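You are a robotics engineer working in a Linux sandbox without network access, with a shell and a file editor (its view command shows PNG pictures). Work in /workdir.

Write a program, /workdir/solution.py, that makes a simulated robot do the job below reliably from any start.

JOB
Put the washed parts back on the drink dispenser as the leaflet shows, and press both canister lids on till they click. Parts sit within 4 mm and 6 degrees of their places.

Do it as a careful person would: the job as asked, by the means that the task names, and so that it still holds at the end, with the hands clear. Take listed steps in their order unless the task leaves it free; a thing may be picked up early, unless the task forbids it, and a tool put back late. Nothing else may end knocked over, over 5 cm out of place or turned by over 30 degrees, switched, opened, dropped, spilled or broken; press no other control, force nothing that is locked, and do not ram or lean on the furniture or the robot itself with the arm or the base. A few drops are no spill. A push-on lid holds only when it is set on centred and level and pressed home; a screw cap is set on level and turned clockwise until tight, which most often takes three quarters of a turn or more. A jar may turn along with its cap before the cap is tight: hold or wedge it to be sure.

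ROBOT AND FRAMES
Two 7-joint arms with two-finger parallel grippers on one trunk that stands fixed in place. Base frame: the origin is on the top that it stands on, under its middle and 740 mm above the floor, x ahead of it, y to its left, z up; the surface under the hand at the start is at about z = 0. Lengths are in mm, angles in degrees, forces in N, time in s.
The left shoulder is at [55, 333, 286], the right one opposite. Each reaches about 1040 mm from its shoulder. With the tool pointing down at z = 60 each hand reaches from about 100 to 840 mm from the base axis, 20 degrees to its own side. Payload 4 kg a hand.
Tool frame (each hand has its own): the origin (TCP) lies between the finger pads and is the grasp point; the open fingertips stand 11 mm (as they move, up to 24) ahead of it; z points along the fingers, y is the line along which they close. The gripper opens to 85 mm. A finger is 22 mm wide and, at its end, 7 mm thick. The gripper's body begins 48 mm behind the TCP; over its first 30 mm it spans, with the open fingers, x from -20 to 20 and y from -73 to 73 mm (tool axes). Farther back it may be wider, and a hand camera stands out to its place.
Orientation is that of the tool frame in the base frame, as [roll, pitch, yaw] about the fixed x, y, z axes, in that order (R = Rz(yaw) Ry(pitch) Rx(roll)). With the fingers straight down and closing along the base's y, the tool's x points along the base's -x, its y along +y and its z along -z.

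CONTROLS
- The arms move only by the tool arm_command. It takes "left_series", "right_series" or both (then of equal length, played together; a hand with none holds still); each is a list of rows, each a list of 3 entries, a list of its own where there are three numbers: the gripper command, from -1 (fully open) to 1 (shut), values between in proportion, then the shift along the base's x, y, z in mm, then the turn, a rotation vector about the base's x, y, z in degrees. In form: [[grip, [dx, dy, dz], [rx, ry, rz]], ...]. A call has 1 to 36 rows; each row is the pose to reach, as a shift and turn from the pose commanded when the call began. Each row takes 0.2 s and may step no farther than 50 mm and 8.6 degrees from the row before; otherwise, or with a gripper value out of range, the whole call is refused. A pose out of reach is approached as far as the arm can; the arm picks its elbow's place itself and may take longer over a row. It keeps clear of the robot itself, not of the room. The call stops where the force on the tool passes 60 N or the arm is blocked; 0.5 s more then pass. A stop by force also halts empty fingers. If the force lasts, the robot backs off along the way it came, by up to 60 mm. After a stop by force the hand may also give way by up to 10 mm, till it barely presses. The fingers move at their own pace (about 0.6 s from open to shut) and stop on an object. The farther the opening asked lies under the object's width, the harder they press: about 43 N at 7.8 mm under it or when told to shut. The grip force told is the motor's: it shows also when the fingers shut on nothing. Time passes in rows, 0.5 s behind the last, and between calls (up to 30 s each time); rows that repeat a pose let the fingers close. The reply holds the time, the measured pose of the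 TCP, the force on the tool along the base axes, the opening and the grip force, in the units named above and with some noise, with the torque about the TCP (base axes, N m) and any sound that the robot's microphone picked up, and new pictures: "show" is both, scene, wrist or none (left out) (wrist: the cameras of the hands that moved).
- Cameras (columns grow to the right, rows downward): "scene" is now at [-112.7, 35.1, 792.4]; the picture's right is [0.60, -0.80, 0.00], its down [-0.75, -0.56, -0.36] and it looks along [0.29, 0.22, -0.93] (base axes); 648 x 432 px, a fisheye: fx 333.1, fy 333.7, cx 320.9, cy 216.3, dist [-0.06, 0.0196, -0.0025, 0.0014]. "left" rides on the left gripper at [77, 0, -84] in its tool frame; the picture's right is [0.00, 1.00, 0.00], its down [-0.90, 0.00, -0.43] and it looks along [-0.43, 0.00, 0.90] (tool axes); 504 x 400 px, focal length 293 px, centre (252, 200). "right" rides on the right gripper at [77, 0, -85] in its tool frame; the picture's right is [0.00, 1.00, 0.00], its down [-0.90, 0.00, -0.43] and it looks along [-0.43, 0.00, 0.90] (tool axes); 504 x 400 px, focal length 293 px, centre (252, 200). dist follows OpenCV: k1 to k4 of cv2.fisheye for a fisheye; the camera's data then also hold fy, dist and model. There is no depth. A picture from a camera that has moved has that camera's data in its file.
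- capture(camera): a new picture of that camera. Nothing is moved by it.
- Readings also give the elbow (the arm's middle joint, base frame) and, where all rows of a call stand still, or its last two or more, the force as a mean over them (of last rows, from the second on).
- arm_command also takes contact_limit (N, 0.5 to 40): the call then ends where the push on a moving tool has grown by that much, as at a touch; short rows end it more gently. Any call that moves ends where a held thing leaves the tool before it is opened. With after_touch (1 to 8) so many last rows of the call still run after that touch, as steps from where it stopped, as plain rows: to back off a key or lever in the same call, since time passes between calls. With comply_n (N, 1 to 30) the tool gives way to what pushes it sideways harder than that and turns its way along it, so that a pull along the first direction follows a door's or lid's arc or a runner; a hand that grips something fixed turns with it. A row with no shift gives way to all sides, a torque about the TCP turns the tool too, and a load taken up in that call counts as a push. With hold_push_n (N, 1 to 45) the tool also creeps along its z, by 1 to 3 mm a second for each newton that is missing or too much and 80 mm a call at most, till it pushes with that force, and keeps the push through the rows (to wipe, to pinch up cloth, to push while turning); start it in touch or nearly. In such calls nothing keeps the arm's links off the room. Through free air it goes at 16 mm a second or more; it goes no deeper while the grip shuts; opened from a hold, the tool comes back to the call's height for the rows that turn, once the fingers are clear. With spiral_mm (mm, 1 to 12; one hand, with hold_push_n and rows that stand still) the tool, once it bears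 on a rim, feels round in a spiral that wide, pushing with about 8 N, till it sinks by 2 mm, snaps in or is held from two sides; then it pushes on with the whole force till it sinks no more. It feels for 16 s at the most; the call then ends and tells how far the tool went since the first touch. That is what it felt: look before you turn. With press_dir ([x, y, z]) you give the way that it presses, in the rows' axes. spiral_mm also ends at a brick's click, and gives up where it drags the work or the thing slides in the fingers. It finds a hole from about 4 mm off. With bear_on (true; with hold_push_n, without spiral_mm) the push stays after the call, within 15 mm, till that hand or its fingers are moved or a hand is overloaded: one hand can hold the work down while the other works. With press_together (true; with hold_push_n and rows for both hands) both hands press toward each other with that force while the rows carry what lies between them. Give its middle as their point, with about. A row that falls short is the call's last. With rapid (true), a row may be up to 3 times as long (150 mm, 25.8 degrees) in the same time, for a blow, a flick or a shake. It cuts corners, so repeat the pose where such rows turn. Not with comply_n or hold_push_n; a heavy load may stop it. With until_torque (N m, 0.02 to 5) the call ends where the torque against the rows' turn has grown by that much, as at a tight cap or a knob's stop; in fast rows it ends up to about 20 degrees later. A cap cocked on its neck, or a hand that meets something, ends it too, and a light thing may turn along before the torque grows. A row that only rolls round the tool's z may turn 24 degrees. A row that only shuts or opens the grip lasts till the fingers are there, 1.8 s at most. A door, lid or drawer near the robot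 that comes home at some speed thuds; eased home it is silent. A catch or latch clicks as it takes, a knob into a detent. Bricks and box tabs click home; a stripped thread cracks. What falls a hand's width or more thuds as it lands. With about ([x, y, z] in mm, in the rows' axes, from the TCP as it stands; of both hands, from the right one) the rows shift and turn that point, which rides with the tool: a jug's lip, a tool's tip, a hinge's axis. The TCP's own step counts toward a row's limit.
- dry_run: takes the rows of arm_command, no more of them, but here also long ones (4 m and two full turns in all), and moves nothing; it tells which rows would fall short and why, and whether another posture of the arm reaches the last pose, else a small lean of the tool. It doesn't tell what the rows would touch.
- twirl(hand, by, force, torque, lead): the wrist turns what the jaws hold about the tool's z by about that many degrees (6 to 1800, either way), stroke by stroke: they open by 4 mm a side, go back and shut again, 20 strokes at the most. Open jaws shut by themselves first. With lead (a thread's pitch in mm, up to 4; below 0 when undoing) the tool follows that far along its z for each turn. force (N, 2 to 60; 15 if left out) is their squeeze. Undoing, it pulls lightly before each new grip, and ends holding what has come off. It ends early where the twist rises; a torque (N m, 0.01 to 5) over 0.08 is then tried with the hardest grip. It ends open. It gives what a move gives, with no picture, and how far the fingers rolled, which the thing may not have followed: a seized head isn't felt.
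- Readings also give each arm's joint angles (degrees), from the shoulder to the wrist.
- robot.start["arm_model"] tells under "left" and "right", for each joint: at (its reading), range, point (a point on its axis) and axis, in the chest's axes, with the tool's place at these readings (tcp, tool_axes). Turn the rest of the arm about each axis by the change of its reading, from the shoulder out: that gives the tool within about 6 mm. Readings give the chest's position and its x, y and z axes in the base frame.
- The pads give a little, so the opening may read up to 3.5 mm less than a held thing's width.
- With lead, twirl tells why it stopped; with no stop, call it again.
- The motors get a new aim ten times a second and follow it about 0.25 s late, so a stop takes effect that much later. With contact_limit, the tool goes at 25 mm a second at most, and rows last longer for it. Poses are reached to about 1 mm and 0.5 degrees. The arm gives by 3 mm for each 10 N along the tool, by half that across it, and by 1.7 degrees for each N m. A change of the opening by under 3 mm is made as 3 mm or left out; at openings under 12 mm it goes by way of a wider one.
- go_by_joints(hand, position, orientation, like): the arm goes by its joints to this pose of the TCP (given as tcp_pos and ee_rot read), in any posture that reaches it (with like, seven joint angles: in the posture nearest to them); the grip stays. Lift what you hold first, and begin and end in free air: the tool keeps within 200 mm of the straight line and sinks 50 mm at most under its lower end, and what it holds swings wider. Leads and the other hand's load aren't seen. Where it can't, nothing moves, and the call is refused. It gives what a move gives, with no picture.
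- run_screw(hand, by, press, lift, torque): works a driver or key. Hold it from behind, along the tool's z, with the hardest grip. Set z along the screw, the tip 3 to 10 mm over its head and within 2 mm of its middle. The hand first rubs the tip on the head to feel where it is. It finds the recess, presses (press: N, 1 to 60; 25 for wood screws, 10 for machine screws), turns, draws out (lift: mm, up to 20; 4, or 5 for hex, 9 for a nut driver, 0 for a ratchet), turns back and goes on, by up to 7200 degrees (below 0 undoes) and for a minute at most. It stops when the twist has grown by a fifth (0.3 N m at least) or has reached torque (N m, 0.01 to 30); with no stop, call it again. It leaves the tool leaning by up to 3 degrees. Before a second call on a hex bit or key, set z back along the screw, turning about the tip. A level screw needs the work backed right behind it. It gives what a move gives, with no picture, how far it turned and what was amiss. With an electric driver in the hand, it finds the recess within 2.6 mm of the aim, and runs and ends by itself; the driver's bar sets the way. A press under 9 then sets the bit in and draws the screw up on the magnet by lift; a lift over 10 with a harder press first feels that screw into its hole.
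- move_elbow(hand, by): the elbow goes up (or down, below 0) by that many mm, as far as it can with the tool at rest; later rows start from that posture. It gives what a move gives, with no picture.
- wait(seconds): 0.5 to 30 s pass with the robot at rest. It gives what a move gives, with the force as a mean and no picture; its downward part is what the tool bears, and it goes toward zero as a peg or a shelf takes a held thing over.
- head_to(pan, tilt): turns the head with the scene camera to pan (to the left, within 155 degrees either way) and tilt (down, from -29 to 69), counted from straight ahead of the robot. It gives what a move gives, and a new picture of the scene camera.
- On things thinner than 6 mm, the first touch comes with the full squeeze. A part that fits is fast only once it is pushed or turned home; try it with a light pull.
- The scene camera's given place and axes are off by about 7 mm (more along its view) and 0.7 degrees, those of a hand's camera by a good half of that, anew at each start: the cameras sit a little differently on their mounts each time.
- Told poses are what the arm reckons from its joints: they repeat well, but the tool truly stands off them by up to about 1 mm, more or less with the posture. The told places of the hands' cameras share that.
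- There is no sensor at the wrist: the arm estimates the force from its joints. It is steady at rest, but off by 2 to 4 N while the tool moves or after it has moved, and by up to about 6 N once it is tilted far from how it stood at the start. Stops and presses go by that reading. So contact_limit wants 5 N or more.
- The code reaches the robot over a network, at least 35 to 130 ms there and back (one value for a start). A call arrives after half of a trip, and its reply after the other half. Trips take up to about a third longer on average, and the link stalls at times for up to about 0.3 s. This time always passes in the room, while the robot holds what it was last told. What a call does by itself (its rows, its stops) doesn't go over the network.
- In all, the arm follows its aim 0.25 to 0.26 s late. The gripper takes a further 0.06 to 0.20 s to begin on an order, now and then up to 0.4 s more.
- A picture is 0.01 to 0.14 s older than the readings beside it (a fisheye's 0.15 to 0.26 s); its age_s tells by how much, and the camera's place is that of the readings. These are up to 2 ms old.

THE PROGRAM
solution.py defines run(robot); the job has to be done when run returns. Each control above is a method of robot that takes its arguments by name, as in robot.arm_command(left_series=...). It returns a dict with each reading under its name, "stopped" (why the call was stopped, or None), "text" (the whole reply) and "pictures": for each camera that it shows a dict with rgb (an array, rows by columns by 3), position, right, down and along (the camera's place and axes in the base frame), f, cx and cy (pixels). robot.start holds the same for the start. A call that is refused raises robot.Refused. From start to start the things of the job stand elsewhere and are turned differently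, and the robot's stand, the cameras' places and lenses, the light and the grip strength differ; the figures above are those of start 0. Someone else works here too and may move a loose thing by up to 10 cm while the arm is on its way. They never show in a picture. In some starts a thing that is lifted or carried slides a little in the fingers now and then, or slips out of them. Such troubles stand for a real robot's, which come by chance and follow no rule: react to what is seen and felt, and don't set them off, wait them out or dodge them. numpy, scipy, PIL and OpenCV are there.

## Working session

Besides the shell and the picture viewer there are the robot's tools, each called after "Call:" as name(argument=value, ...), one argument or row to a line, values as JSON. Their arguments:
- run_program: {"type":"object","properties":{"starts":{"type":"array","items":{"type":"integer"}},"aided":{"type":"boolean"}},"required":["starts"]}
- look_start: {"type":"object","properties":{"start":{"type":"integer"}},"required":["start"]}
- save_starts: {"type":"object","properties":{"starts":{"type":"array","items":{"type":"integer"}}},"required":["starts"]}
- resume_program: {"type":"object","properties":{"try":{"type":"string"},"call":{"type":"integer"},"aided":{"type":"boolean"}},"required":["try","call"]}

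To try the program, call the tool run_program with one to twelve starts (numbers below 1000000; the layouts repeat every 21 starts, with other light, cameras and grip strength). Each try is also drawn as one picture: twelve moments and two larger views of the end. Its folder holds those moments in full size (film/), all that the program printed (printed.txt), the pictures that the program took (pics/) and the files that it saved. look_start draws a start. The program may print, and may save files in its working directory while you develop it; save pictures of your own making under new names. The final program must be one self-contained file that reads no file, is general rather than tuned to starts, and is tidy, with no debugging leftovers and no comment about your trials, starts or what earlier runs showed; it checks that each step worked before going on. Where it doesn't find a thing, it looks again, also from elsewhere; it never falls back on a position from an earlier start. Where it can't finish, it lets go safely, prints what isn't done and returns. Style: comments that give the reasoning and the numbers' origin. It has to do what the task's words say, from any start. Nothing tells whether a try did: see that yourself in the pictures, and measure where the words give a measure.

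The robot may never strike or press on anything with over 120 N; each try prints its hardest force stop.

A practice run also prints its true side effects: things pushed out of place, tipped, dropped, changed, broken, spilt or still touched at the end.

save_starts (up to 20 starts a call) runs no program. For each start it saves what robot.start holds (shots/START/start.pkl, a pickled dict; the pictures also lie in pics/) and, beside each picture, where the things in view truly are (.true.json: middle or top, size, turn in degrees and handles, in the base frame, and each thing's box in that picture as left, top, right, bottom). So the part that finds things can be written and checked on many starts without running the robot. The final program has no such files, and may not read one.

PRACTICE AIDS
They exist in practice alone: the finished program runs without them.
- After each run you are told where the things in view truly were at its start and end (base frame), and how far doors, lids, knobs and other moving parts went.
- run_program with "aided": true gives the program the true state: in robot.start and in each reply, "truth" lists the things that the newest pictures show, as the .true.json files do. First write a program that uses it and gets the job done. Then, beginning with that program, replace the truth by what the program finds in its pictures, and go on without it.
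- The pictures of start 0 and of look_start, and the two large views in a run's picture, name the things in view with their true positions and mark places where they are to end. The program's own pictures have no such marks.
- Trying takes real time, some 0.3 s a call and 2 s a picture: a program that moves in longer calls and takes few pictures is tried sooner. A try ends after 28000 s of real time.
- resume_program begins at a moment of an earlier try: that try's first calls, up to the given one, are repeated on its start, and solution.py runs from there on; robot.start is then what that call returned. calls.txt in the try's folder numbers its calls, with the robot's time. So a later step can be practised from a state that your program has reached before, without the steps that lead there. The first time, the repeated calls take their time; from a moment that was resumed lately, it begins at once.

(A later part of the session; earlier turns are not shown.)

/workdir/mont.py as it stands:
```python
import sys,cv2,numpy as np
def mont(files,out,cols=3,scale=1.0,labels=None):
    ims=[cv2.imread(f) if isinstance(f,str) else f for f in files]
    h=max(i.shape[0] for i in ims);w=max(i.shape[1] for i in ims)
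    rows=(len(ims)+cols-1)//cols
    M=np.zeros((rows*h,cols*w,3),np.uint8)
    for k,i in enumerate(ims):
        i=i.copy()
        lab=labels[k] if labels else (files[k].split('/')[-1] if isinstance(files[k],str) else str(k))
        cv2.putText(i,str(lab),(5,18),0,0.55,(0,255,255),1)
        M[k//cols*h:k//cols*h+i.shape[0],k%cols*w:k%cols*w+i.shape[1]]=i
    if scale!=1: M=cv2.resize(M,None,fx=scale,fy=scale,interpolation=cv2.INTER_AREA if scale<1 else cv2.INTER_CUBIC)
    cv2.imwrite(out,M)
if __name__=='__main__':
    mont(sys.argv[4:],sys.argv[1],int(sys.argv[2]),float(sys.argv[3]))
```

```bash
cd /workdir; cat src/d_vision* src/f_body*
```

```text
# ---------------------------------------------------------------------------------- seeing

def sample(image, pixels):
    """The image's values at pixel places given in a 2-D array of them; zero outside the image."""
    return cv2.remap(image, np.ascontiguousarray(pixels, np.float32), None, cv2.INTER_LINEAR)


def blur(image, sigma):
    return cv2.GaussianBlur(image, (0, 0), sigma)


class Mount:
    """How a camera truly sits, as a pose in the frame that the robot tells for it."""

    def __init__(self):
        self.T = np.eye(4)


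def told_pose(picture):
    axes = np.array([picture["right"], picture["down"], picture["along"]]).T
    return pose(Rotation.from_matrix(axes).as_matrix(), picture["position"])


class View:
    """One picture, with its camera and what of the robot may stand in front: balls, and the finger pads."""

    def __init__(self, picture, mount, balls, fingers=()):
        self.told, self.mount, self.dist = told_pose(picture), mount, picture.get("dist")
        self.focal = np.array([picture["f"], picture.get("fy") or picture["f"]])
        self.centre = np.array([picture["cx"], picture["cy"]]) - 0.5
        self.balls = balls[norm(balls[:, :3] - self.told[:3, 3], axis=1) > balls[:, 3] + 32]  # not its own housing
        self.fingers = fingers
        # The square root evens out edges in light and in shade.
        rgb = picture["rgb"].astype(np.float32)
        self.tone = np.sqrt(blur(rgb, 0.7) / np.float32(np.percentile(rgb, 90) + 1) + 0.02)
        # Edge directions as (cos, sin) of the doubled angle, about 1 long on any clear edge. Slow
        # ramps, as at shadows, are taken out first; the camera's grain sets what counts as clear.
        gx, gy = cv2.Sobel(self.tone, -1, 1, 0, scale=1 / 8), cv2.Sobel(self.tone, -1, 0, 1, scale=1 / 8)
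        xx, xy, yy = (blur((a * b).sum(2), 0.6) for a, b in ((gx, gx), (gx, gy), (gy, gy)))
        self.grain = float(np.sqrt(np.percentile(xx + yy, 35)))
        crisp = np.maximum((gx * (gx - blur(gx, 3)) + gy * (gy - blur(gy, 3))).sum(2), 0)
        strongest = cv2.dilate(crisp, np.ones((5, 5))) + (3 * self.grain + 0.004) ** 2
        strength = np.sqrt(crisp / strongest) * crisp / (crisp + (2 * self.grain) ** 2)
        self.lines = np.dstack([xx - yy, 2 * xy]) * (strength / (xx + yy + 1e-9))[..., None]
        # Colour, free of the camera's cast: the bulk of any picture is the grey counter.
        log = np.log(blur(rgb, 1.0) + 4)
        light = log[log[..., 1] > np.percentile(log[..., 1], 40)]
        self.colour = log - np.median(light, 0)

    @property
    def camera(self):
        return self.told @ self.mount.T

    @property
    def eye(self):
        return self.camera[:3, 3]

    def lens(self, points):
        """Pixels of points given in the camera's frame."""
        if self.dist is None:
            return points[..., :2] / np.maximum(points[..., 2:], 1) * self.focal + self.centre
        aside = norm(points[..., :2], axis=-1, keepdims=True) + 1e-9
        angle = np.arctan2(aside, points[..., 2:])
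        angle = angle * np.polyval([*self.dist[::-1], 1], angle ** 2)
        return points[..., :2] / aside * angle * self.focal + self.centre

    def project(self, points):
        return self.lens(apply(inv(self.camera), points))

    def shows(self, points, margin=0.5):
        """Which points lie in the picture, and not behind the robot."""
        shown = (np.abs(self.project(points) - self.centre) < self.centre - 4).all(-1)
        ray, to_ball = points[shown] - self.eye, self.balls[:, :3] - self.eye
        length = norm(ray, axis=1, keepdims=True)
        along = (ray / length) @ to_ball.T
        reach = self.balls[:, 3] + margin
        behind = ((to_ball ** 2).sum(1) - along ** 2 < reach ** 2) & (along > 0) & (along < length + self.balls[:, 3])
        shown[shown] = ~behind.any(1)
        return shown

    def trace(self, T, points, tangents):
        """Pixels, normals and pixels per mm along the edge, for edge points of a thing at pose T."""
        local = inv(self.camera) @ T
        pixels = self.lens(apply(local, points))
        along = self.lens(apply(local, points + tangents)) - pixels
        scale = norm(along, axis=-1) + 1e-9
        return pixels, along[..., ::-1] * [1, -1] / scale[..., None], scale

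    def edges(self, thing, others=()):
        """The thing's edge points and tangents that this picture can show, and their share of all."""
        points, tangents = thing.shape.edges(apply(inv(thing.T), self.eye)[0])
        world = apply(thing.T, points)
        shown = self.shows(world)
        for other in (*others, *self.fingers):
            if other is not thing and shown.any():
                into = inv(other.T)
                shown[shown] = ~other.shape.hides(apply(into, world[shown]), apply(into, self.eye)[0], 0.5)
        return points[shown], tangents[shown], shown.mean()

    def match(self, pixels, normals, tolerance):
        """How far along each normal the best edge lies, preferring near ones, and how clear it is."""
        reach = int(2.5 * tolerance + 2)
        offsets = np.arange(-reach, reach + 0.1, 0.5)
        across = pixels[:, None] + offsets[:, None] * normals[:, None]
        profile = sum(sample(self.tone, across + k * normals[:, None, ::-1] * [1, -1]) for k in (-1.5, 0, 1.5)) / 3
        slope = norm(profile[:, 2:] - profile[:, :-2], axis=2)
        before, here, after = slope[:, :-2], slope[:, 1:-1], slope[:, 2:]
        clear = here ** 2 / (here ** 2 + (3 * self.grain + 0.012) ** 2)
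        worth = clear * (here >= after) * (here > before) * np.exp(-0.5 * (offsets[2:-2] / tolerance) ** 2)
        best = np.arange(len(pixels)), worth.argmax(1)
        fine = 0.25 * (before[best] - after[best]) / np.minimum(before[best] - 2 * here[best] + after[best], -1e-6)
        return offsets[2:-2][best[1]] + np.clip(fine, -0.25, 0.25), clear[best] * (worth[best] > 0.01)

    def support(self, thing, others=()):
        """How well the picture bears the thing's edges out (0 to 1), and what share of them it could show."""
        points, tangents, share = self.edges(thing, others)
        if len(points) < 12:
            return 0, 0
        pixels, normals, scale = self.trace(thing.T, points, tangents)
        agreement = (sample(self.lines, pixels[None])[0] * doubled(normals)).sum(1)
        return np.average(agreement, weights=scale), share

    def has_colour(self, thing, others=()):
        """Whether the picture has the colour of the thing's kind just inside its edges."""
        inside = 0.8 * self.edges(thing, others)[0] + 0.2 * thing.shape.middle
        red, green, blue = sample(self.colour, self.project(apply(thing.T, inside))[None])[0].T
        tint = np.median([green, red - green, blue - green], axis=1)
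        return (thing.kind.colour[0] < tint).all() and (tint < thing.kind.colour[1]).all()


def doubled(normals):
    x, y = normals[..., 0], normals[..., 1]
    return np.stack([x * x - y * y, 2 * x * y], -1)


def fit(sights, freedom, tolerances, others=()):
    """Moves things and mounts till the models' edges lie on the pictures' (Gauss-Newton).

    sights: pairs of a thing and a view. freedom: for each body that may move, how far it is likely to
    be off, as three shifts and three turns in its own frame. tolerances: pixels, one for each round.
    """
    bodies = list(freedom)
    starts = [body.T for body in bodies]
    stiffness = 1 / (np.concatenate([freedom[body] for body in bodies]) + 1e-3) ** 2
    x = np.zeros(len(stiffness))
    for turn, tolerance in enumerate(tolerances):
        if turn % 3 == 0:
            shown = [view.edges(thing, others) for thing, view in sights]
        H, g = np.diag(stiffness), -stiffness * x
        for (thing, view), (points, tangents, _) in zip(sights, shown):
            if len(points) < 8:
                continue
            pixels, normals, scale = view.trace(thing.T, points, tangents)
            gap, weight = view.match(pixels, normals, tolerance)
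            weight = weight / (1 + (2 * gap / tolerance) ** 2) * np.minimum(scale * thing.shape.step / 10, 1)
            local = inv(view.camera) @ thing.T
            seen = apply(local, points)
            rate = np.stack([((view.lens(seen + step) - pixels) * normals).sum(1) for step in np.eye(3) / 10], 1) * 10
            J = np.zeros((len(points), len(x)))
            for body, lever, push in ((thing, points, rate @ local[:3, :3]), (view.mount, seen, -rate)):
                if body in freedom:
                    i = 6 * bodies.index(body)
                    J[:, i:i + 6] = np.c_[push, np.radians(np.cross(lever, push))]
            H += J.T @ (J * weight[:, None])
            g += J.T @ (weight * gap)
        x += np.linalg.solve(H, g)
        for body, start, six in zip(bodies, starts, x.reshape(-1, 6)):
            body.T = start @ nudge(six)


def locate(view, thing, others, freedom, surprises):
    """Fits a thing where it is expected, unless the picture clearly speaks for one of some surprises.

    surprises: triples of the poses to try, the freedom to fit them with, and the support they must gain.
    Gives the support, and the number of the surprise that won (0 for none).
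    """
    points, tangents, _ = view.edges(thing, others)
    _, normals, scale = view.trace(thing.T, points, tangents)
    lines, trials = blur(view.lines, 2), [(thing.T, freedom, 0, 0)]
    for number, (poses, loose, handicap) in enumerate(surprises if len(points) > 12 else (), 1):
        scores = (sample(lines, view.project(apply(poses, points))) * doubled(normals)).sum(2) @ scale
        trials += [(poses[i], loose, handicap, number) for i in np.argsort(-scores)[:3]]
    results = []
    for T, loose, handicap, number in trials:
        thing.T = T
        fit([(thing, view)], {thing: loose}, [5, 3, 2, 2, 1.5, 1.5], others)
        support = view.support(thing, others)[0]
        results.append((support - handicap, support, number, thing.T))
    _, support, number, thing.T = max(results, key=lambda result: result[0])
    return support, number


def candidates(view, shape, rest, yaws, centre, reach, cell, count):
    """The likeliest poses of a shape that rests in a given way, within a square on the counter.

    A level slice of the room looks the same wherever a thing stands in it. So the picture's edge
    directions are laid out on a grid for each height, and each edge point of the model, at each yaw,
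    adds one shifted window of these grids to the score of all places at once.
    """
    half = int(reach / cell)
    rim = int(norm(np.abs(shape.middle) + shape.half) / cell) + int(norm(rest[:2, 3]) / cell) + 2
    ticks = np.arange(-half - rim, half + rim + 1) * cell
    grid = np.stack(np.meshgrid(centre[0] + ticks, centre[1] + ticks, [0], indexing="ij"), -1)[:, :, 0]
    spread = max(0.6, 0.6 * cell * view.focal[0] / norm(view.eye - [*centre, 0]))
    lines, slices, scores = blur(view.lines, spread), {}, []
    for yaw in yaws:
        T = at(*centre, 0, yaw) @ rest
        points, tangents = shape.edges(apply(inv(T), view.eye)[0])
        points, tangents = (part[::len(points) // 120 + 1] for part in (points, tangents))
        _, normals, scale = view.trace(T, points, tangents)
        cells = np.round((apply(T, points) - [*centre, 0]) / cell).astype(int) + [rim, rim, 0]
        score = np.zeros((2 * half + 1, 2 * half + 1), np.float32)
        for (i, j, level), weights in zip(cells, doubled(normals) * scale[:, None] / scale.sum()):
            if level not in slices:
                slices[level] = cv2.split(sample(lines, view.project(grid + [0, 0, level * cell])))
            for layer, weight in zip(slices[level], weights):
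                cv2.scaleAdd(layer[i:i + len(score), j:j + len(score)], weight, score, score)
        scores.append(score)
    best = np.max(scores, 0)
    peaks = np.argwhere(best == cv2.dilate(best, np.ones((7, 7))))
    peaks = peaks[np.argsort(-best[tuple(peaks.T)])[:count]]
    return [(best[i, j], at(*grid[i + rim, j + rim], yaws[np.argmax([s[i, j] for s in scores])]) @ rest)
            for i, j in peaks]


# ---------------------------------------------------------------------------------- moving

class Body:
    """Moves the arms along planned paths, takes pictures, and keeps the hands' readings up to date."""

    def __init__(self, robot):
        self.robot, self.room, self.head = robot, Room(), Mount()
        self.hands = [Hand(robot.start, side) for side in ("left", "right")]
        self.hands[0].other, self.hands[1].other = self.hands[::-1]
        self.clicks = 0

    def order(self, control, **arguments):
        reply = getattr(self.robot, control)(**arguments)
        for hand in self.hands:
            hand.read(reply)
        self.clicks += bool(re.search(r"heard:.*(snap|click)", reply["text"]))
        return reply

    def view(self, picture, hand=None):
        """A picture of a hand's camera or the head's; all but that hand itself is masked generously."""
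        far = np.concatenate([HEAD_POST] + [other.body() for other in self.hands if other is not hand])
        far[:, 3] = 1.1 * far[:, 3] + 3
        if hand is None:
            return View(picture, self.head, far)
        own = hand.body()
        own[own[:, 3] > 40, 3] += 6
        fingers = pads(hand.width, told_pose(picture) @ inv(hand.sight))
        return View(picture, hand.mount, np.r_[far, own], [fingers])

    def look(self, hand):
        return self.view(self.robot.capture(camera=hand.side)["pictures"][hand.side], hand)

    def rows(self, hand, tools, **options):
        """One call with a row for each tool pose. A stop resets the commanded pose, so rows start from the measured."""
        grip = float(1 - 2 * hand.opening / OPEN)
        series = [[grip, six[:3].tolist(), six[3:].tolist()] for six in (difference(hand.tool, T) for T in tools)]
        return self.order("arm_command", show="none", **{f"{hand.side}_series": series}, **options)

    def glide(self, hand, tools, step=14, **options):
        """Straight moves through tool poses, `step` mm or 5 degrees a row; gives the reason of a stop, or None."""
        poses = []
        for a, b in zip([hand.tool, *tools], tools):
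            six = difference(a, b)
            count = int(max(norm(six[:3]) / step, norm(six[3:]) / 5)) + 1
            for part in nudge(six * np.arange(1, count + 1)[:, None] / count):
                poses.append(pose(part[:3, :3] @ a[:3, :3], a[:3, 3] + part[:3, 3]))
        for first in range(0, len(poses), 36):
            stopped = self.rows(hand, poses[first:first + 36], **options)["stopped"]
            if stopped:
                return stopped
        return None

    def grip(self, hand, opening):
        if opening != hand.opening:
            hand.opening = opening
            self.rows(hand, [hand.tool] * 4)

    def back_out(self, hand, tools):
        """Leaves along a way from wherever on it the hand has stopped."""
        nearest = np.argmin(norm(tools[:, :3, 3] - hand.tool[:3, 3], axis=1))
        self.glide(hand, tools[min(nearest + 1, len(tools) - 1):])

    def rise(self, hand):
        """Brings the hand out into free air, if it is not there."""
        if (self.room.gaps(hand, hand.q[None], [hand.width], hand.load) < WIDE).any():
            way = self.room.way_out(hand, hand.q, [hand.width], hand.load)
            self.glide(hand, way.tools[1:] if way else [shifted(hand.tool, (0, 0, 60))], contact_limit=15)

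    def follow(self, hand, path):
        """Joint moves through postures, in pieces short enough for the robot to keep to their line."""
        for goal in path:
            count = int(np.abs(goal - hand.q)[:6].max() / 45) + 1
            for q in np.linspace(hand.q, goal, count + 1)[1:]:
                T = hand.arm.forward(q)[0]
                angles = Rotation.from_matrix(T[:3, :3]).as_euler("xyz", degrees=True)
                try:
                    stopped = self.order("go_by_joints", hand=hand.side, position=T[:3, 3].tolist(),
                                         orientation=angles.tolist(), like=q.tolist())["stopped"]
                except self.robot.Refused:  # close to the other arm, only rows are taken
                    stopped = self.glide(hand, hand.arm.forward(sweep(hand.q, q, 40)[1:])[0], step=45)
                if stopped:
                    raise Trouble(f"the {hand.side} arm was {stopped}")

    def make_way(self, hand, postures):
        """Moves the other arm aside if it stands near any of this arm's coming postures."""
        other = hand.other
        centres, radii = hand.balls(postures, [OPEN])
        swept = np.c_[centres.reshape(-1, 3), np.tile(radii, len(postures))]
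        swept = swept[swept[:, 3] > 20] + [0, 0, 0, 20]  # the large balls, grown to cover the small ones
        if hand.load:
            swept = np.r_[swept, np.c_[hand.arm.forward(postures)[0][:, :3, 3], np.full(len(postures), 120)]]

        def gaps(q):
            centres, radii = other.balls(q)
            return ball_gaps(centres[:, 4:], radii[4:], swept)  # its shoulder cannot leave

        if gaps(other.q[None])[0] > 25:
            return
        self.rise(other)
        spots = self.room.waypoints(other)
        spots = spots[(self.room.gaps(other, spots, [other.width], other.load, whole=True) >= GATE).all(1)]
        for spot in spots[np.argsort(np.abs(spots - other.q) @ LEVERS - 500 * gaps(spots))][:8]:
            path = self.room.route(other, spot, whole=True)
            if path is not None:
                return self.follow(other, path)
        raise Trouble(f"the {other.side} arm finds no place aside")

    def travel(self, hand, goal, then=()):
        """Goes to a posture in free air, with the other arm clear of the way there and of the postures `then`."""
        self.rise(hand)
        path = self.room.route(hand, goal, whole=False)
        if path is None:
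            raise Trouble(f"the {hand.side} arm finds no way")
        self.make_way(hand, np.concatenate([sweep(a, b, 90) for a, b in zip([hand.q, *path], path)]
                                           + [[q] for q in then[::3]]))
        self.follow(hand, path)
```

```bash
cd /workdir; cat src/g_find* src/h_job* src/z_dev*
```

```text
# ---------------------------------------------------------------------------------- finding things

ON_COUNTER = [4, 4, 0, 0, 0, 3]  # the freedom of a thing that stands on the counter


class Scout:
    """Finds the dispenser, the leaflet and the parts, and learns how the cameras sit."""

    MOUNT_FREEDOM = [2, 2, 2, 0.4, 0.4, 0.4]

    def __init__(self, body):
        self.body, self.room = body, body.room
        pictures = body.robot.start["pictures"]
        self.views = [body.view(pictures[hand.side], hand) for hand in body.hands]
        self.scenes = [body.view(pictures["scene"])]
        self.pad_sights = [self.sight_pads(hand, pictures[hand.side]) for hand in body.hands]

    def sight_pads(self, hand, picture):
        """The pads' place is known exactly, so their picture shows how the hand's camera is shifted."""
        thing, view = pads(hand.width, hand.tool), View(picture, hand.mount, np.zeros((0, 4)))
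        points, tangents, _ = view.edges(thing)
        _, normals, scale = view.trace(thing.T, points, tangents)
        shifts = np.array(list(itertools.product(np.arange(-12.0, 13), repeat=3)))
        pixels = view.lens(apply(inv(view.told) @ thing.T, points) - shifts[:, None])
        scores = (sample(blur(view.lines, 1.5), pixels) * doubled(normals) * scale[:, None]).sum((1, 2))
        hand.mount.T = at(*shifts[scores.argmax()])
        fit([(thing, view)], {hand.mount: self.MOUNT_FREEDOM}, [3, 2, 2, 1.5, 1.5, 1])
        return thing, view

    def dispenser_in(self, view):
        """The best fit of the dispenser round the largest red patch, with its worth."""
        red, green, blue = np.moveaxis(view.colour, -1, 0)
        reddish = (red - green > 0.3) & (np.abs(green - blue) < (red - green) / 2)
        ticks = np.arange(-1100.0, 1101, 20)
        grid = np.stack(np.meshgrid(ticks, ticks, [120], indexing="ij"), -1)[:, :, 0]
        patch = cv2.blur(sample(reddish.astype(np.float32), view.project(grid)) * view.shows(grid), (9, 9))
        found = [(0, None)]
        if patch.max() > 0.2:
            centre = grid[np.unravel_index(patch.argmax(), patch.shape)][:2]
            for _, T in candidates(view, DISPENSER.shape, np.eye(4), np.arange(0, 360, 6), centre, 140, 5, 3):
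                thing = Thing(DISPENSER, T)
                fit([(thing, view)], {thing: [10, 10, 6, 1, 1, 4]}, [4, 3, 3, 2, 2, 1.5])
                support, share = view.support(thing)
                found.append(((support > 0.4) * support * np.sqrt(share), thing))
        return max(found, key=lambda item: item[0])

    def turn_head(self, pan, tilt):
        reply = self.body.order("head_to", pan=float(np.clip(pan, -150, 150)), tilt=float(np.clip(tilt, 30, 68)))
        self.scenes.append(self.body.view(reply["pictures"]["scene"]))
        return self.scenes[-1]

    def swing_arms(self):
        """Turns each arm outward, high above the counter, as it may be hiding something."""
        for hand in self.body.hands:
            spots = self.room.waypoints(hand, [440])
            spots = spots[(self.room.gaps(hand, spots, [OPEN], whole=True) >= GATE).all(1)]
            wish = hand.q - [np.sign(hand.arm.shoulder[1]) * 35, 0, 0, 0, 0, 0, 0]
            self.body.travel(hand, spots[np.argmin(np.abs(spots - wish) @ LEVERS)])

    def find_dispenser(self):
        views = self.views + self.scenes
        for pan in (60, 0, -60, None):
            worth, thing = max(map(self.dispenser_in, views), key=lambda item: item[0])
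            if worth > 0.2:
                thing.T = at(*thing.T[:2, 3], 0, yaw_of(thing.T))
                self.room.dispenser, self.room.things = thing, [thing]
                return
            if pan is not None:
                self.swing_arms()
                views = [self.turn_head(pan, 55)] + [self.body.look(hand) for hand in self.body.hands]
        raise Trouble("the dispenser is not to be seen")

    def leaflet_in(self, view):
        """The best fit of a sheet that faces the front and is full of print, with its worth."""
        D, found = self.room.dispenser, [(0, None)]
        sheet = np.array(list(itertools.product(range(-190, 191, 10), range(-130, 131, 10), [0])))
        for centre in apply(D.T, np.array([(x, 330, 0) for x in (-300, 0, 300, 600)])):
            for _, T in candidates(view, LEAFLET.shape, EASEL, yaw_of(D.T) + np.arange(-30, 31, 3), centre[:2], 160, 8, 3):
                thing = Thing(LEAFLET, T)
                fit([(thing, view)], {thing: [10, 6, 10, 1, 3, 3]}, [4, 3, 3, 2, 2, 1.5], [D])
                support, share = view.support(thing, [D])
                face = apply(thing.T, sheet)
                face = face[view.shows(face)]
                if share > 0.6 and len(face) and not thing.overlaps(D):
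                    found.append((support * norm(sample(view.lines, view.project(face)[None]), axis=2).mean(), thing))
        return max(found, key=lambda item: item[0])

    def find_leaflet(self):
        """The leaflet's easel is only an obstacle; the head camera shows it whole unless an arm is in front."""
        x, y, _ = apply(self.room.dispenser.T, np.array([150, 250, 0]))[0] - HEAD_POST[-1, :3]
        for turn in range(5):
            view = self.turn_head(np.degrees(np.arctan2(y, x)), 50) if turn else self.scenes[0]
            if view.support(self.room.dispenser)[1] > 0.3:
                fit([(self.room.dispenser, view)], {view.mount: [5, 5, 8, 0.6, 0.6, 0.6]}, [4, 3, 3, 2, 2, 1.5])
            worth, thing = self.leaflet_in(view)
            if worth > 0.08:
                sights = [(thing, view) for view in [view] + self.views if view.support(thing)[1] > 0.2]
                fit(sights, {thing: [10, 6, 10, 1, 2, 2]}, [6, 4, 4, 3, 2, 2], self.room.things)
                self.room.things.append(thing)
                return
            if turn:
                self.swing_arms()

    def sightings(self, view, kinds, centres, reach, known):
        """Parts that the picture bears out on the counter round some centres, each with its worth."""
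        found = []
        for kind, centre in itertools.product(kinds, centres):
            for score, T in candidates(view, kind.shape, np.eye(4), kind.yaws, centre[:2], reach, 3, 3):
                thing = Thing(kind, T)
                if score > 0.12 and view.support(thing, known)[1] > 0.55 and view.has_colour(thing, known):
                    fit([(thing, view)], {thing: ON_COUNTER}, [3, 2, 1.5, 1], known)
                    support, share = view.support(thing, known)
                    if support > kind.least and not any(map(thing.overlaps, known)):
                        found.append(((support - kind.least) * share ** 2 * len(kind.shape.points) ** 0.5, thing))
        return found

    def missing(self, things):
        """The kinds of which `things` has too few, once for each part."""
        kinds = [kind for kind, _ in STEPS]
        for thing in things:
            if thing.kind in kinds:
                kinds.remove(thing.kind)
        return kinds

    def outlooks(self, spots):
        """Postures to look down from, each with its hand and the spots that it should show."""
        found = []
        for hand, view in zip(self.body.hands, self.views):
            q = np.repeat(self.room.waypoints(hand, (315, 390)), 5, 0)
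            q[:, 6] = np.resize([-144, -72, 0, 72, 144], len(q))
            q = q[(self.room.gaps(hand, q, [OPEN]) >= GATE).all(1)]
            for posture, camera in zip(q, hand.arm.forward(q)[0] @ hand.sight):
                local = apply(inv(camera), spots)  # the fingers fill the picture's lower corners
                shown = (np.abs(view.lens(local) - view.centre + [0, 30]) < view.centre - [35, 65]).all(1)
                found.append((hand, posture, shown & self.plain_from(camera[:3, 3], spots)))
        return found

    def plain_from(self, eye, spots):
        """Which spots are near enough to an eye for small parts to show, and not behind the dispenser."""
        into = inv(self.room.dispenser.T)
        behind = DISPENSER.shape.hides(apply(into, spots), apply(into, eye)[0], 15)
        return (norm(spots - eye, axis=1) < 600) & ~behind

    def survey(self, views=(), near=None):
        """Looks over the counter till no part is missing: all of it, or from a place `near` outward."""
        D, known = self.room.dispenser, list(self.room.things)
        spots = np.array(list(itertools.product(range(-580, 661, 40), range(-300, 341, 40), [10])), float)
        spots = apply(D.T, spots[DISPENSER.shape.distance(spots) > 30])
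        feet = np.array([(0, 0, 0)] + [hand.arm.shoulder for hand in self.body.hands])
        spots = spots[norm((spots[:, None] - feet)[..., :2], axis=2).min(1) > 90]
        tiles = apply(D.T, np.array(list(itertools.product(range(-500, 601, 180), range(-250, 301, 180), [10]))))
        want = np.ones(len(spots)) if near is None else 0.02 + np.exp(-norm(spots - near, axis=1) / 80)
        unseen, outlooks, sightings, views = np.full(len(spots), near is None), self.outlooks(spots), [], list(views)
        for turn in range(30):
            if turn == len(views):
                worth = [want[shown].sum() / (5000 + np.abs(q - hand.q) @ LEVERS) for hand, q, shown in outlooks]
                hand, q, shown = outlooks.pop(int(np.argmax(worth)))
                want[shown] *= 0.5
                self.body.travel(hand, q)
                self.body.grip(hand, OPEN)
                views.append(self.body.look(hand))
            view = views[turn]
            shown = view.shows(spots, 20) & self.plain_from(view.eye, spots)
            want[shown] *= 0.2
            unseen[shown] = False
            centres = [tile for tile in tiles if (norm(spots[shown] - tile, axis=1) < 150).any()]
            sightings += self.sightings(view, dict.fromkeys(self.missing(known)), centres, 96, known)
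            things = list(known)
            for _, thing in sorted(sightings, key=lambda item: -item[0]):
                if thing.kind in self.missing(things) and not any(map(thing.overlaps, things)):
                    things.append(thing)
            if not self.missing(things) and unseen.mean() < 0.06:
                break
        self.room.things = things
        return views

    def calibrate(self):
        """Fits the hand cameras' mounts and all things together, to every picture taken so far."""
        things = self.room.things
        sights = [(thing, view) for thing in things for view in self.views
                  if np.prod(view.support(thing, things)) > 0.4 * thing.kind.least]
        freedom = {thing: ON_COUNTER for thing in things}
        freedom.update({hand.mount: self.MOUNT_FREEDOM for hand in self.body.hands})
        fit(sights + self.pad_sights, freedom, [4, 3, 3, 2, 2, 1.5, 1.5, 1, 1], things)

    def find_all(self):
        self.find_dispenser()
        self.views = self.survey(self.views)
        self.calibrate()
        self.find_leaflet()
        self.room.floor = 0

    def refresh(self, view, wanted):
        """Measures the loose parts in a close picture anew, and tells whether the wanted one is in sight."""
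        things, seen = self.room.things, False
        for thing in things:
            if thing.kind.takes and thing.seat is None and (thing is wanted or view.support(thing, things)[1] > 0.7):
                others = [other for other in things if other is not thing]
                trial = Thing(thing.kind, thing.T)
                fit([(trial, view)], {trial: ON_COUNTER}, [6, 4, 3, 2, 1.5, 1.5], others)
                found = [trial] if view.support(trial, others)[0] > thing.kind.least else []
                if not found or thing is wanted:  # it may have been moved by a hand's width
                    found += [new for _, new in self.sightings(view, [thing.kind], [thing.T[:, 3]], 110, others)]
                if found:
                    thing.T = max(found, key=lambda new: view.support(new, others)[0]).T
                    seen |= thing is wanted
        return seen


# ---------------------------------------------------------------------------------- the job

TOUCH = 8  # N: a stop at this push is clear of the arm's 2 to 4 N of force error, and harms nothing
PRESS = 36  # N: push fits go home under 6 to 30 N

# How a part may slide between the jaws (tool frame), and how it may sit amiss in its seat (its own frame).
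SLIDES = nudge([(x, 0, z, 0, 0, 0) for x in range(-12, 13, 2) for z in range(-8, 17, 2)])
PIVOTS = nudge([(x, 0, z, 0, turn, 0) for x in range(-12, 13, 2) for z in range(-8, 17, 2) for turn in range(-30, 31, 3)])
PERCHES = nudge([(x, y, z, a, b, 0) for x in range(-6, 7, 3) for y in range(-6, 7, 3) for z in range(3, 19, 3)
                 for a in range(-12, 13, 4) for b in range(-12, 13, 4)])


def nearest_turn(kind, goal, T):
    """Of the poses in which a part looks as it does at `goal`, the one nearest to pose T."""
    return min(goal @ kind.turns, key=lambda turned: norm(difference(T, turned)[3:]))


def near(A, B, shift, turn):
    off = difference(A, B)
    return norm(off[:3]) < shift and norm(off[3:]) < turn


class Job:
    """Takes the leaflet's steps one by one."""

    def __init__(self, robot):
        self.body = Body(robot)
        self.room, self.scout = self.body.room, Scout(self.body)

    def plan(self, things, goal, rise):
        plans = [self.room.transfer(hand, thing, goal, rise) for thing in things for hand in self.body.hands]
        return min(filter(None, plans), key=lambda plan: plan.cost, default=None)

    def take(self, plan):
        """Picks the part up and brings it out into free air."""
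        body, hand, thing, grasp, way = self.body, plan.hand, plan.thing, plan.grasp, plan.take
        planned = thing.T
        body.travel(hand, way.joints[-1], way.joints)
        body.grip(hand, reaching(grasp.width)[1])
        if thing.T[2, 3] < 5 and not self.scout.refresh(body.look(hand), thing):
            self.room.things.remove(thing)
            raise Trouble(f"the {thing.kind.name} is not where it was")
        found = nearest_turn(thing.kind, thing.T, planned)
        if not near(planned, found, 5, 5):
            raise Trouble(f"the {thing.kind.name} has been moved")
        tools = found @ inv(planned) @ np.array(way.tools)
        if body.glide(hand, tools[::-1], contact_limit=TOUCH):
            body.back_out(hand, tools)
            raise Trouble(f"the hand touched something on its way to the {thing.kind.name}")
        body.grip(hand, 0)
        if not max(grasp.width - 4, 0.8) < hand.width < grasp.width + 3:
            body.grip(hand, reaching(grasp.width)[1])
            body.back_out(hand, tools)
            raise Trouble(f"the fingers did not close on the {thing.kind.name}")
        self.room.things.remove(thing)
        hand.load = Thing(thing.kind, inv(hand.tool) @ tools[0] @ inv(grasp.tool))
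        stopped = body.glide(hand, tools[1:])
        if stopped:
            raise Trouble(f"lifting the {thing.kind.name} {stopped}")

    def measure(self, hand, beneath=()):
        """One picture shows the held part and what it goes on, so that errors of the camera cancel."""
        view, load = self.body.look(hand), hand.load
        tool = view.told @ inv(hand.sight)
        part = Thing(load.kind, tool @ load.T)
        things = self.room.things + [part]
        closing = load.T[1, :3] ** 2  # the jaws fix all but sliding between them and pivoting about their line
        held, slid, pivoted = ([*(shift - (shift - 0.3) * closing), *(pivot * closing + 0.05)]
                               for shift, pivot in ((0.3, 0), (2, 0), (2, 2)))
        support, _ = locate(view, part, things, held, [(tool @ SLIDES @ load.T, slid, 0.02),
                                                       (tool @ PIVOTS @ load.T, pivoted, 0.1)])
        load.T = inv(tool) @ part.T
        fit([(thing, view) for thing in beneath], {thing: [1, 1, 0, 0, 0, 0.3] for thing in beneath},
            [5, 3, 2, 2, 1.5, 1.5], things)
        return support

    def lower(self, hand, way, aim, beneath, stages):
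        """Brings the load down a way in stages, measuring at each; tells by how much it stays too high."""
        body = self.body
        tools = aim() @ inv(way.tools[0]) @ np.array(way.tools)
        path = [T for T in tools[::-1] if T[2, 3] > tools[0][2, 3] + stages[0]]
        for height in stages:
            if body.glide(hand, path + [shifted(aim(), (0, 0, height))], contact_limit=TOUCH):
                return hand.tool[2, 3] - aim()[2, 3]
            path = []
            for _ in range(3):
                self.measure(hand, beneath)
                hover = shifted(aim(), (0, 0, height))
                if near(hand.tool, hover, 0.7, 0.5):
                    break
                body.glide(hand, [hover], contact_limit=TOUCH)
        body.glide(hand, [shifted(aim(), (0, 0, -3))], step=3, contact_limit=TOUCH)
        return hand.tool[2, 3] - aim()[2, 3]

    def put(self, plan, seat):
        """Sets the held part into its seat and lets go."""
        body, hand, way, D = self.body, plan.hand, plan.put, self.room.dispenser
        load, kind = hand.load, hand.load.kind
        beneath = [D] + [thing for thing in self.room.things if thing.kind in RESTS_ON.get(kind, ())
                         and thing.seat is not None and abs(thing.seat[0, 3] - seat[0, 3]) < 50]

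        def aim():
            base = beneath[-1]
            goal = D.T @ seat if base is D else base.T @ inv(base.seat) @ seat
            return nearest_turn(kind, goal, way.tools[0] @ load.T) @ inv(load.T)

        body.travel(hand, way.joints[-1], way.joints)
        self.measure(hand, beneath)
        for attempt in range(3):
            short = self.lower(hand, way if attempt == 0 else Way(0, [aim()], []), aim, beneath, kind.stages[-1 if attempt else 0:])
            self.measure(hand, beneath)
            print(kind.name, "short", round(short, 1), round(hand.tool[2, 3] - aim()[2, 3], 1))
            if hand.tool[2, 3] - aim()[2, 3] < 2.5 and near(hand.tool, aim(), 6, 3):
                break
            body.glide(hand, [shifted(hand.tool, (0, 0, 8))])
        thing = Thing(kind, hand.tool @ load.T)
        body.grip(hand, parting(plan.grasp.width)[1])
        hand.load = None
        self.room.things.append(thing)
        body.glide(hand, hand.tool @ inv(way.tools[0]) @ np.array(way.tools[1:]))
        self.inspect(hand, thing, seat)
        if kind is LID:
            self.press(hand, thing)

    def inspect(self, hand, thing, seat):
        """Looks whether a part that was let go has sunk into its seat."""
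        view, D, kind = self.body.look(hand), self.room.dispenser, thing.kind
        yaw = yaw_of(D.T if len(kind.turns) > 4 else nearest_turn(kind, thing.T, D.T))
        thing.T = at(*thing.T[:2, 3], seat[2, 3], yaw)
        support, amiss = locate(view, thing, self.room.things, [2, 2, 0, 0, 0, 2],
                                [(thing.T @ PERCHES, [2, 2, 2, 2, 2, 2], 0.1)])
        print("   sits", difference(seat, inv(D.T) @ thing.T), round(support, 2), amiss)
        if not near(D.T @ seat, thing.T, 4, 4):
            raise Trouble(f"the {kind.name} does not sit in its place")
        thing.seat = seat

    def press(self, hand, lid):
        """Presses the lid's middle with the shut fingertips till it clicks."""
        body, R, clicks = self.body, hand.tool[:3, :3], self.body.clicks
        gate = hand.tool
        body.grip(hand, 0)
        corner = R @ [11 * -np.sign(R[2, 0]) * (abs(R[2, 0]) > 0.1), 0, fingertip(0)]  # the lowest, if it leans
        touch = pose(R, apply(lid.T, np.array([0, 0, 19]))[0] - corner)
        body.glide(hand, [shifted(touch, (0, 0, 15)), shifted(touch, (0, 0, 4))], contact_limit=TOUCH)
        # The arm gives by 3 mm for each 10 N; 1 mm rows keep the push from overshooting.
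        body.glide(hand, [shifted(touch, (0, 0, -15))], step=1, contact_limit=PRESS)
        print("pressed", hand.force, body.clicks - clicks)
        body.glide(hand, [shifted(touch, (0, 0, 15)), gate])

    def step(self, kind, seat):
        for _ in range(4):
            try:
                things = [thing for thing in self.room.things if thing.kind is kind and thing.seat is None]
                if not things:
                    self.scout.survey(near=self.room.dispenser.T[:3, 3])
                    continue
                amiss = [thing for thing in things if thing.T[2, 3] > 5]
                plan = self.plan(amiss or things, self.room.dispenser.T @ seat, kind.stages[0])
                if plan is None:
                    print("no plan", kind.name)
                    return
                self.take(plan)
                self.put(plan, seat)
                return
            except Trouble as trouble:
                print(trouble)
                if any(hand.load for hand in self.body.hands):
                    raise


def run(robot):
    job = Job(robot)
    job.scout.find_all()
    for kind, seat in STEPS:
        job.step(kind, seat)
import pickle, time, os
np.set_printoptions(precision=1, suppress=True, linewidth=200)
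LOG = open('log.txt', 'w')
def log(*a): LOG.write(' '.join(map(str, a)).replace('np.float64', '').replace('array', '').replace('([', '[').replace('])', ']') + '\n'); LOG.flush()
class Spy:
    def __init__(s, robot):
        s._r = robot; s.start = robot.start; s.Refused = robot.Refused; s.n = 0; s.truth = robot.start.get('truth'); s.t0 = time.time()
    def __getattr__(s, name):
        def call(**k):
            short = {a: (f'{len(v)} rows to {v[-1][0]:.2f} {np.array(v[-1][1])} {np.array(v[-1][2])}' if a.endswith('series') else np.array(v) if isinstance(v, list) else v) for a, v in k.items() if a != 'show'}
            try: r = getattr(s._r, name)(**k)
            except s.Refused as e:
                log('  REFUSED', name, short, e); raise
            s.n += 1
            h = k.get('hand') or ('left' if 'left_series' in k else 'right' if 'right_series' in k else None)
            log(f'  #{s.n} {time.time()-s.t0:.0f}s t={r.get("time")}', name, *[f'{a}={v}' for a, v in short.items()], *(['->', np.array(r[h + '_tcp_pos']), 'q', np.array(r[h + '_joint angles']).round(), 'w', r[h + '_gripper_width'], 'F', np.array(r[h + '_wrist_force'])] if h else []), r.get('stopped') or '', *re.findall('heard:.*', r['text']))
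            if r.get('pictures'): s.truth = r.get('truth')
            s.last = r
            return r
        return call
_view = Body.view
NV = [0]
def view(self, picture, hand=None):
    v = _view(self, picture, hand); v.n = NV[0]; NV[0] += 1
    side = [hand.side if hand else 'scene']
    pickle.dump(dict(picture=picture, side=side[0], mount=v.mount.T, balls=v.balls, fingers=hand and (hand.width, v.fingers[0].T), truth=self.robot.truth, things=[(t.kind.name, t.T, t.seat) for t in self.room.things],
                     hands=[(h.side, h.q, h.tool, h.width, h.load and (h.load.kind.name, h.load.T)) for h in self.hands]), open(f'v{v.n:03d}.pkl', 'wb'))
    log('  view', v.n, side[0], v.eye)
    return v
Body.view = view
_print = print
def print(*a, **k):
    if 'file' in k: return _print(*a, **k)
    log('>>', *a)
def true_pose(t):
    T = at(*t['centre'][:2], t.get('foot_top_z', [0])[0], t['yaw'])
    return T @ at(0, 27) if t['name'] in ('cocoa canister', 'malt canister') else T
def versus(robot, thing, T=None):
    T = thing.T if T is None else T
    c = [t for t in robot.truth or [] if t['name'].endswith(thing.kind.name)]
    if not c: return None
    t = min(c, key=lambda t: norm(true_pose(t)[:3, 3] - T[:3, 3]))
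    return difference(nearest_turn(thing.kind, true_pose(t), T), T)[[0, 1, 2, 5]], t['tilt']
def wrap(cls, name, after):
    f = getattr(cls, name)
    def g(self, *a, **k):
        t0 = time.time(); r = f(self, *a, **k); after(self, r, time.time() - t0, *a); return r
    setattr(cls, name, g)
wrap(Scout, 'leaflet_in', lambda s, r, dt, *a: log('leaflet', r[0], r[1] and r[1].T[:3, 3]))
wrap(Scout, 'sightings', lambda s, r, dt, *a: log(f'sightings {dt:.1f}s', [(t.kind.name.split()[-1], round(float(w), 1), t.T[:2, 3].round().tolist()) for w, t in r]))
wrap(Scout, 'find_all', lambda s, r, dt: log('FOUND', *[f'\n   {t.kind.name} {t.T[:3, 3]} {yaw_of(t.T):.1f}' for t in s.room.things], *[difference(np.eye(4), h.mount.T).round(2).tolist() for h in s.body.hands]))
wrap(Scout, 'refresh', lambda s, r, dt, v, t: log(f'refresh {dt:.1f}s', r, t.kind.name, t.T[:3, 3], np.array(v.support(t, s.room.things)).round(2).tolist(), versus(s.body.robot, t)))
wrap(Job, 'plan', lambda s, r, dt, *a: log(f'PLAN {dt:.1f}s', r and (r.hand.side, r.thing.kind.name, round(float(r.cost)), r.grasp.tool[:3, 3], r.grasp.tool[:3, 2].round(2).tolist(), r.take.joints[0], r.put.joints[0])))
wrap(Job, 'measure', lambda s, r, dt, h, b=(): log(f'measure {dt:.1f}s sup {r:.2f} in hand', inv(h.load.T)[:3, 3], Rotation.from_matrix(h.load.T[:3, :3]).as_euler('zxy', degrees=True), 'err', versus(s.body.robot, h.load, h.tool @ h.load.T), *[(t.kind.name.split()[-1], (versus(s.body.robot, t) or [0])[0]) for t in b]))
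_run = run
def run(robot):
    pickle.dump(robot.start, open('start.pkl', 'wb'))
    _run(Spy(robot))
```

```bash
cd /workdir; cat /tmp/t4.py; echo ------; cat /tmp/t5.py; echo -----; cat dev.py; echo ----; cat /tmp/sv.py; echo; echo ---; cat /tmp/zv.py; ls /tmp/*.py; ls runs
```

```text
sys_path=__import__('sys').path.insert(0,'/workdir')
from dev import *
from multiprocessing import Pool
EXTRA={4:(270,600),12:(270,500),19:(320,550)}
def one(n):
    st=pickle.load(open(f'shots/{n}/start.pkl','rb')); H=[Hand(st,s) for s in ('left','right')]; H[0].other,H[1].other=H[1],H[0]
    room=Room(); room.things=layout(n); room.floor=0
    if n in EXTRA: room.things.append(Thing(DISPENSER,at(*EXTRA[n],0,-90)))
    room.dispenser=[t for t in room.things if t.kind is DISPENSER][0]; out=f'{n} {room.dispenser.T[:2,3]}: '; t0=time.time()
    for kind,seat in STEPS:
        c=[t for t in room.things if t.kind is kind and t.seat is None]; goal=room.dispenser.T@seat
        if not c: t=Thing(kind,goal); t.seat=seat; room.things.append(t); out+=' ?'; continue
        P=[(p.cost,h.side[0],t,p) for t in c for h in H for p in [room.transfer(h,t,goal,kind.stages[0])] if p]
        if P:
            cost,s,t,p=min(P,key=lambda x:x[0]); out+=f' {kind.name.split()[-1][:3]}:{s}{cost:.0f}/{np.degrees(np.arccos(-p.grasp.tool[2,2])):.0f}'
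        else: t=c[0]; out+=f' {kind.name.split()[-1].upper()}{t.T[:2,3]}'
        t.T=goal; t.seat=seat
    return out+f' {time.time()-t0:.0f}s'
with Pool(2) as p:
    for o in p.imap(one,range(21)): print(o,flush=True)
------
sys_path=__import__('sys').path.insert(0,'/workdir')
from dev import *
EXTRA={4:(270,600),12:(270,500),19:(320,550)}
n=int(sys.argv[1]); step=int(sys.argv[2]); hi=int(sys.argv[3])
st=pickle.load(open(f'shots/{n}/start.pkl','rb')); H=[Hand(st,s) for s in ('left','right')]; H[0].other,H[1].other=H[1],H[0]
room=Room(); room.things=layout(n); room.floor=0
if n in EXTRA: room.things.append(Thing(DISPENSER,at(*EXTRA[n],0,-90)))
room.dispenser=[t for t in room.things if t.kind is DISPENSER][0]
for kind,seat in STEPS[:step]:
    c=[t for t in room.things if t.kind is kind and t.seat is None]
    if c: c[0].T=room.dispenser.T@seat; c[0].seat=seat
kind,seat=STEPS[step]; h=H[hi]
t=[t for t in room.things if t.kind is kind and t.seat is None][0]
for name,T,wf,rise in (('put',room.dispenser.T@seat,parting,kind.stages[0]),('take',t.T,reaching,30)):
  print(name,T[:3,3]); rows=[]
  for g in kind.takes:
    tools=T@kind.turns@g.tool; q=h.arm.inverse(tools[:,None],SWIVELS).reshape(-1,7); sp=h.arm.spare(q); ok=sp>3
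    if not ok.any(): continue
    G=room.gaps(h,q[ok],wf(g.width),None,t); i=(G-CLOSE).min(1).argmax()
    w=room.way_out(h,q[ok][i],wf(g.width),Thing(kind,inv(g.tool)),rise,t) if (G[i]-CLOSE).min()>0 else None
    rows.append(((G[i]-CLOSE).min(),f'{g.tool[:3,3]} {g.tool[:3,2].round(2)} {q[ok][i].round()} {G[i]} {w and len(w.tools)}'))
  for r in sorted(rows)[::-1][:int(sys.argv[4])]: print(r[1])
-----
import sys,re,pickle,json,glob,time,os
exec(''.join(open(f).read() for f in sorted(glob.glob('/workdir/src/[a-y]_*.py'))))
from mont import mont
np.set_printoptions(precision=1,suppress=True,linewidth=200)
def bright(rgb,g=0.7):
    a=rgb[...,::-1].astype(float); return np.clip((a/np.percentile(a,99.5))**g*255,0,255).astype(np.uint8)
def draw(view,rgb,things,z=2,others=(),cols=None):
    im=cv2.resize(bright(rgb),None,fx=z,fy=z,interpolation=cv2.INTER_CUBIC)
    for k,t in enumerate(things):
        P,_,_=view.edges(t,others)
        for u in (view.project(apply(t.T,P))+.5)*z-.5:
            cv2.circle(im,(int(u[0]*16),int(u[1]*16)),10,cols[k] if cols else (0,255,0),-1,cv2.LINE_AA,4)
    return im
def balls_of(r,arms):
    B=[HEAD_POST]
    for s,a in arms.items():
        T,C=a.forward(np.array(r[s+'_joint angles'])); H=hand_balls(r[s+'_gripper_width'])
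        B+=[a.column,np.c_[C,a.LINK_RADII],np.c_[apply(T,H[:,:3]),H[:,3]]]
    return np.concatenate(B)
KINDS={k.name:k for k in (PAN,GRID,BRIDGE,FUNNEL,HOOD,ROTOR,COCOA,MALT,LID,LEAFLET)}; KINDS['drink dispenser']=DISPENSER
def true_thing(t):
    k=KINDS.get(t['name'])
    if k is None: return None
    T=at(*t['centre'][:2],t['foot_top_z'][0] if 'foot_top_z' in t else 0,t['yaw'])
    if k in (COCOA,MALT): T=T@at(0,27)
    if k is LEAFLET: T=T@EASEL
    return Thing(k,T)
LAY=pickle.load(open('/workdir/layouts.pkl','rb'))
def layout(n): return [t for t in map(true_thing,LAY[n%21]) if t]
KINDS['dispenser']=DISPENSER
def load_view(run,n):
    d=pickle.load(open(glob.glob(f'/workdir/runs/{run}*/v{n:03d}.pkl')[0],'rb')); m=Mount(); m.T=d['mount']
    v=View(d['picture'],m,d['balls'],[pads(*d['fingers'])] if d.get('fingers') else []); v.side=d['side']; v.rgb=d['picture']['rgb']; v.truth=d['truth']; v.things=[]
    for name,T,seat in d['things']: t=Thing(KINDS[name],T); t.seat=seat; v.things.append(t)
    v.held=None
    for side,q,tool,w,load in d['hands']:
        if side==d['side']:
            v.tool=tool; v.q=q; v.width=w
            if load: v.held=Thing(KINDS[load[0]],tool@load[1])
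    return v
----
__import__('sys').path.insert(0,'/workdir')
from dev import *
ims=[]; idx=eval(sys.argv[2])
for n in idx:
    v=load_view(sys.argv[1],n); th=v.things+([v.held] if v.held else [])
    ims.append(draw(v,v.rgb,th if len(sys.argv)<6 else [],2,th,[(0,255,0)]*len(v.things)+[(255,0,255)]))
mont(ims,'v/a.png',int(sys.argv[3]),float(sys.argv[4]),list(idx))

---
__import__('sys').path.insert(0,'/workdir')
from dev import *
ims=[]; idx=eval(sys.argv[2])
for n in idx:
    v=load_view(sys.argv[1],n); th=v.things+[v.held]; z=3
    a=draw(v,v.rgb,[v.held],z,th,[(255,0,255)]); c=(v.project(apply(v.held.T,v.held.shape.middle))[0]*z).astype(int)
    x0=np.clip(c[0]-280,0,a.shape[1]-560); y0=np.clip(c[1]-300,0,a.shape[0]-600); ims.append(a[y0:y0+600,x0:x0+560])
mont(ims,'v/a.png',int(sys.argv[3]),float(sys.argv[4]),list(idx))
/tmp/g.py
/tmp/k.py
/tmp/l.py
/tmp/lay.py
/tmp/lay2.py
/tmp/m.py
/tmp/m2.py
/tmp/m3.py
/tmp/m4.py
/tmp/sv.py
/tmp/t1.py
/tmp/t10.py
/tmp/t2.py
/tmp/t3.py
/tmp/t4.py
/tmp/t5.py
/tmp/t6.py
/tmp/t7.py
/tmp/t8.py
/tmp/t9.py
/tmp/zv.py
002_start1
004_start0
005_start0
006_start1
007_start2
008_start2
009_start2
010_start0
010_start1
011_start0
012_start0
```

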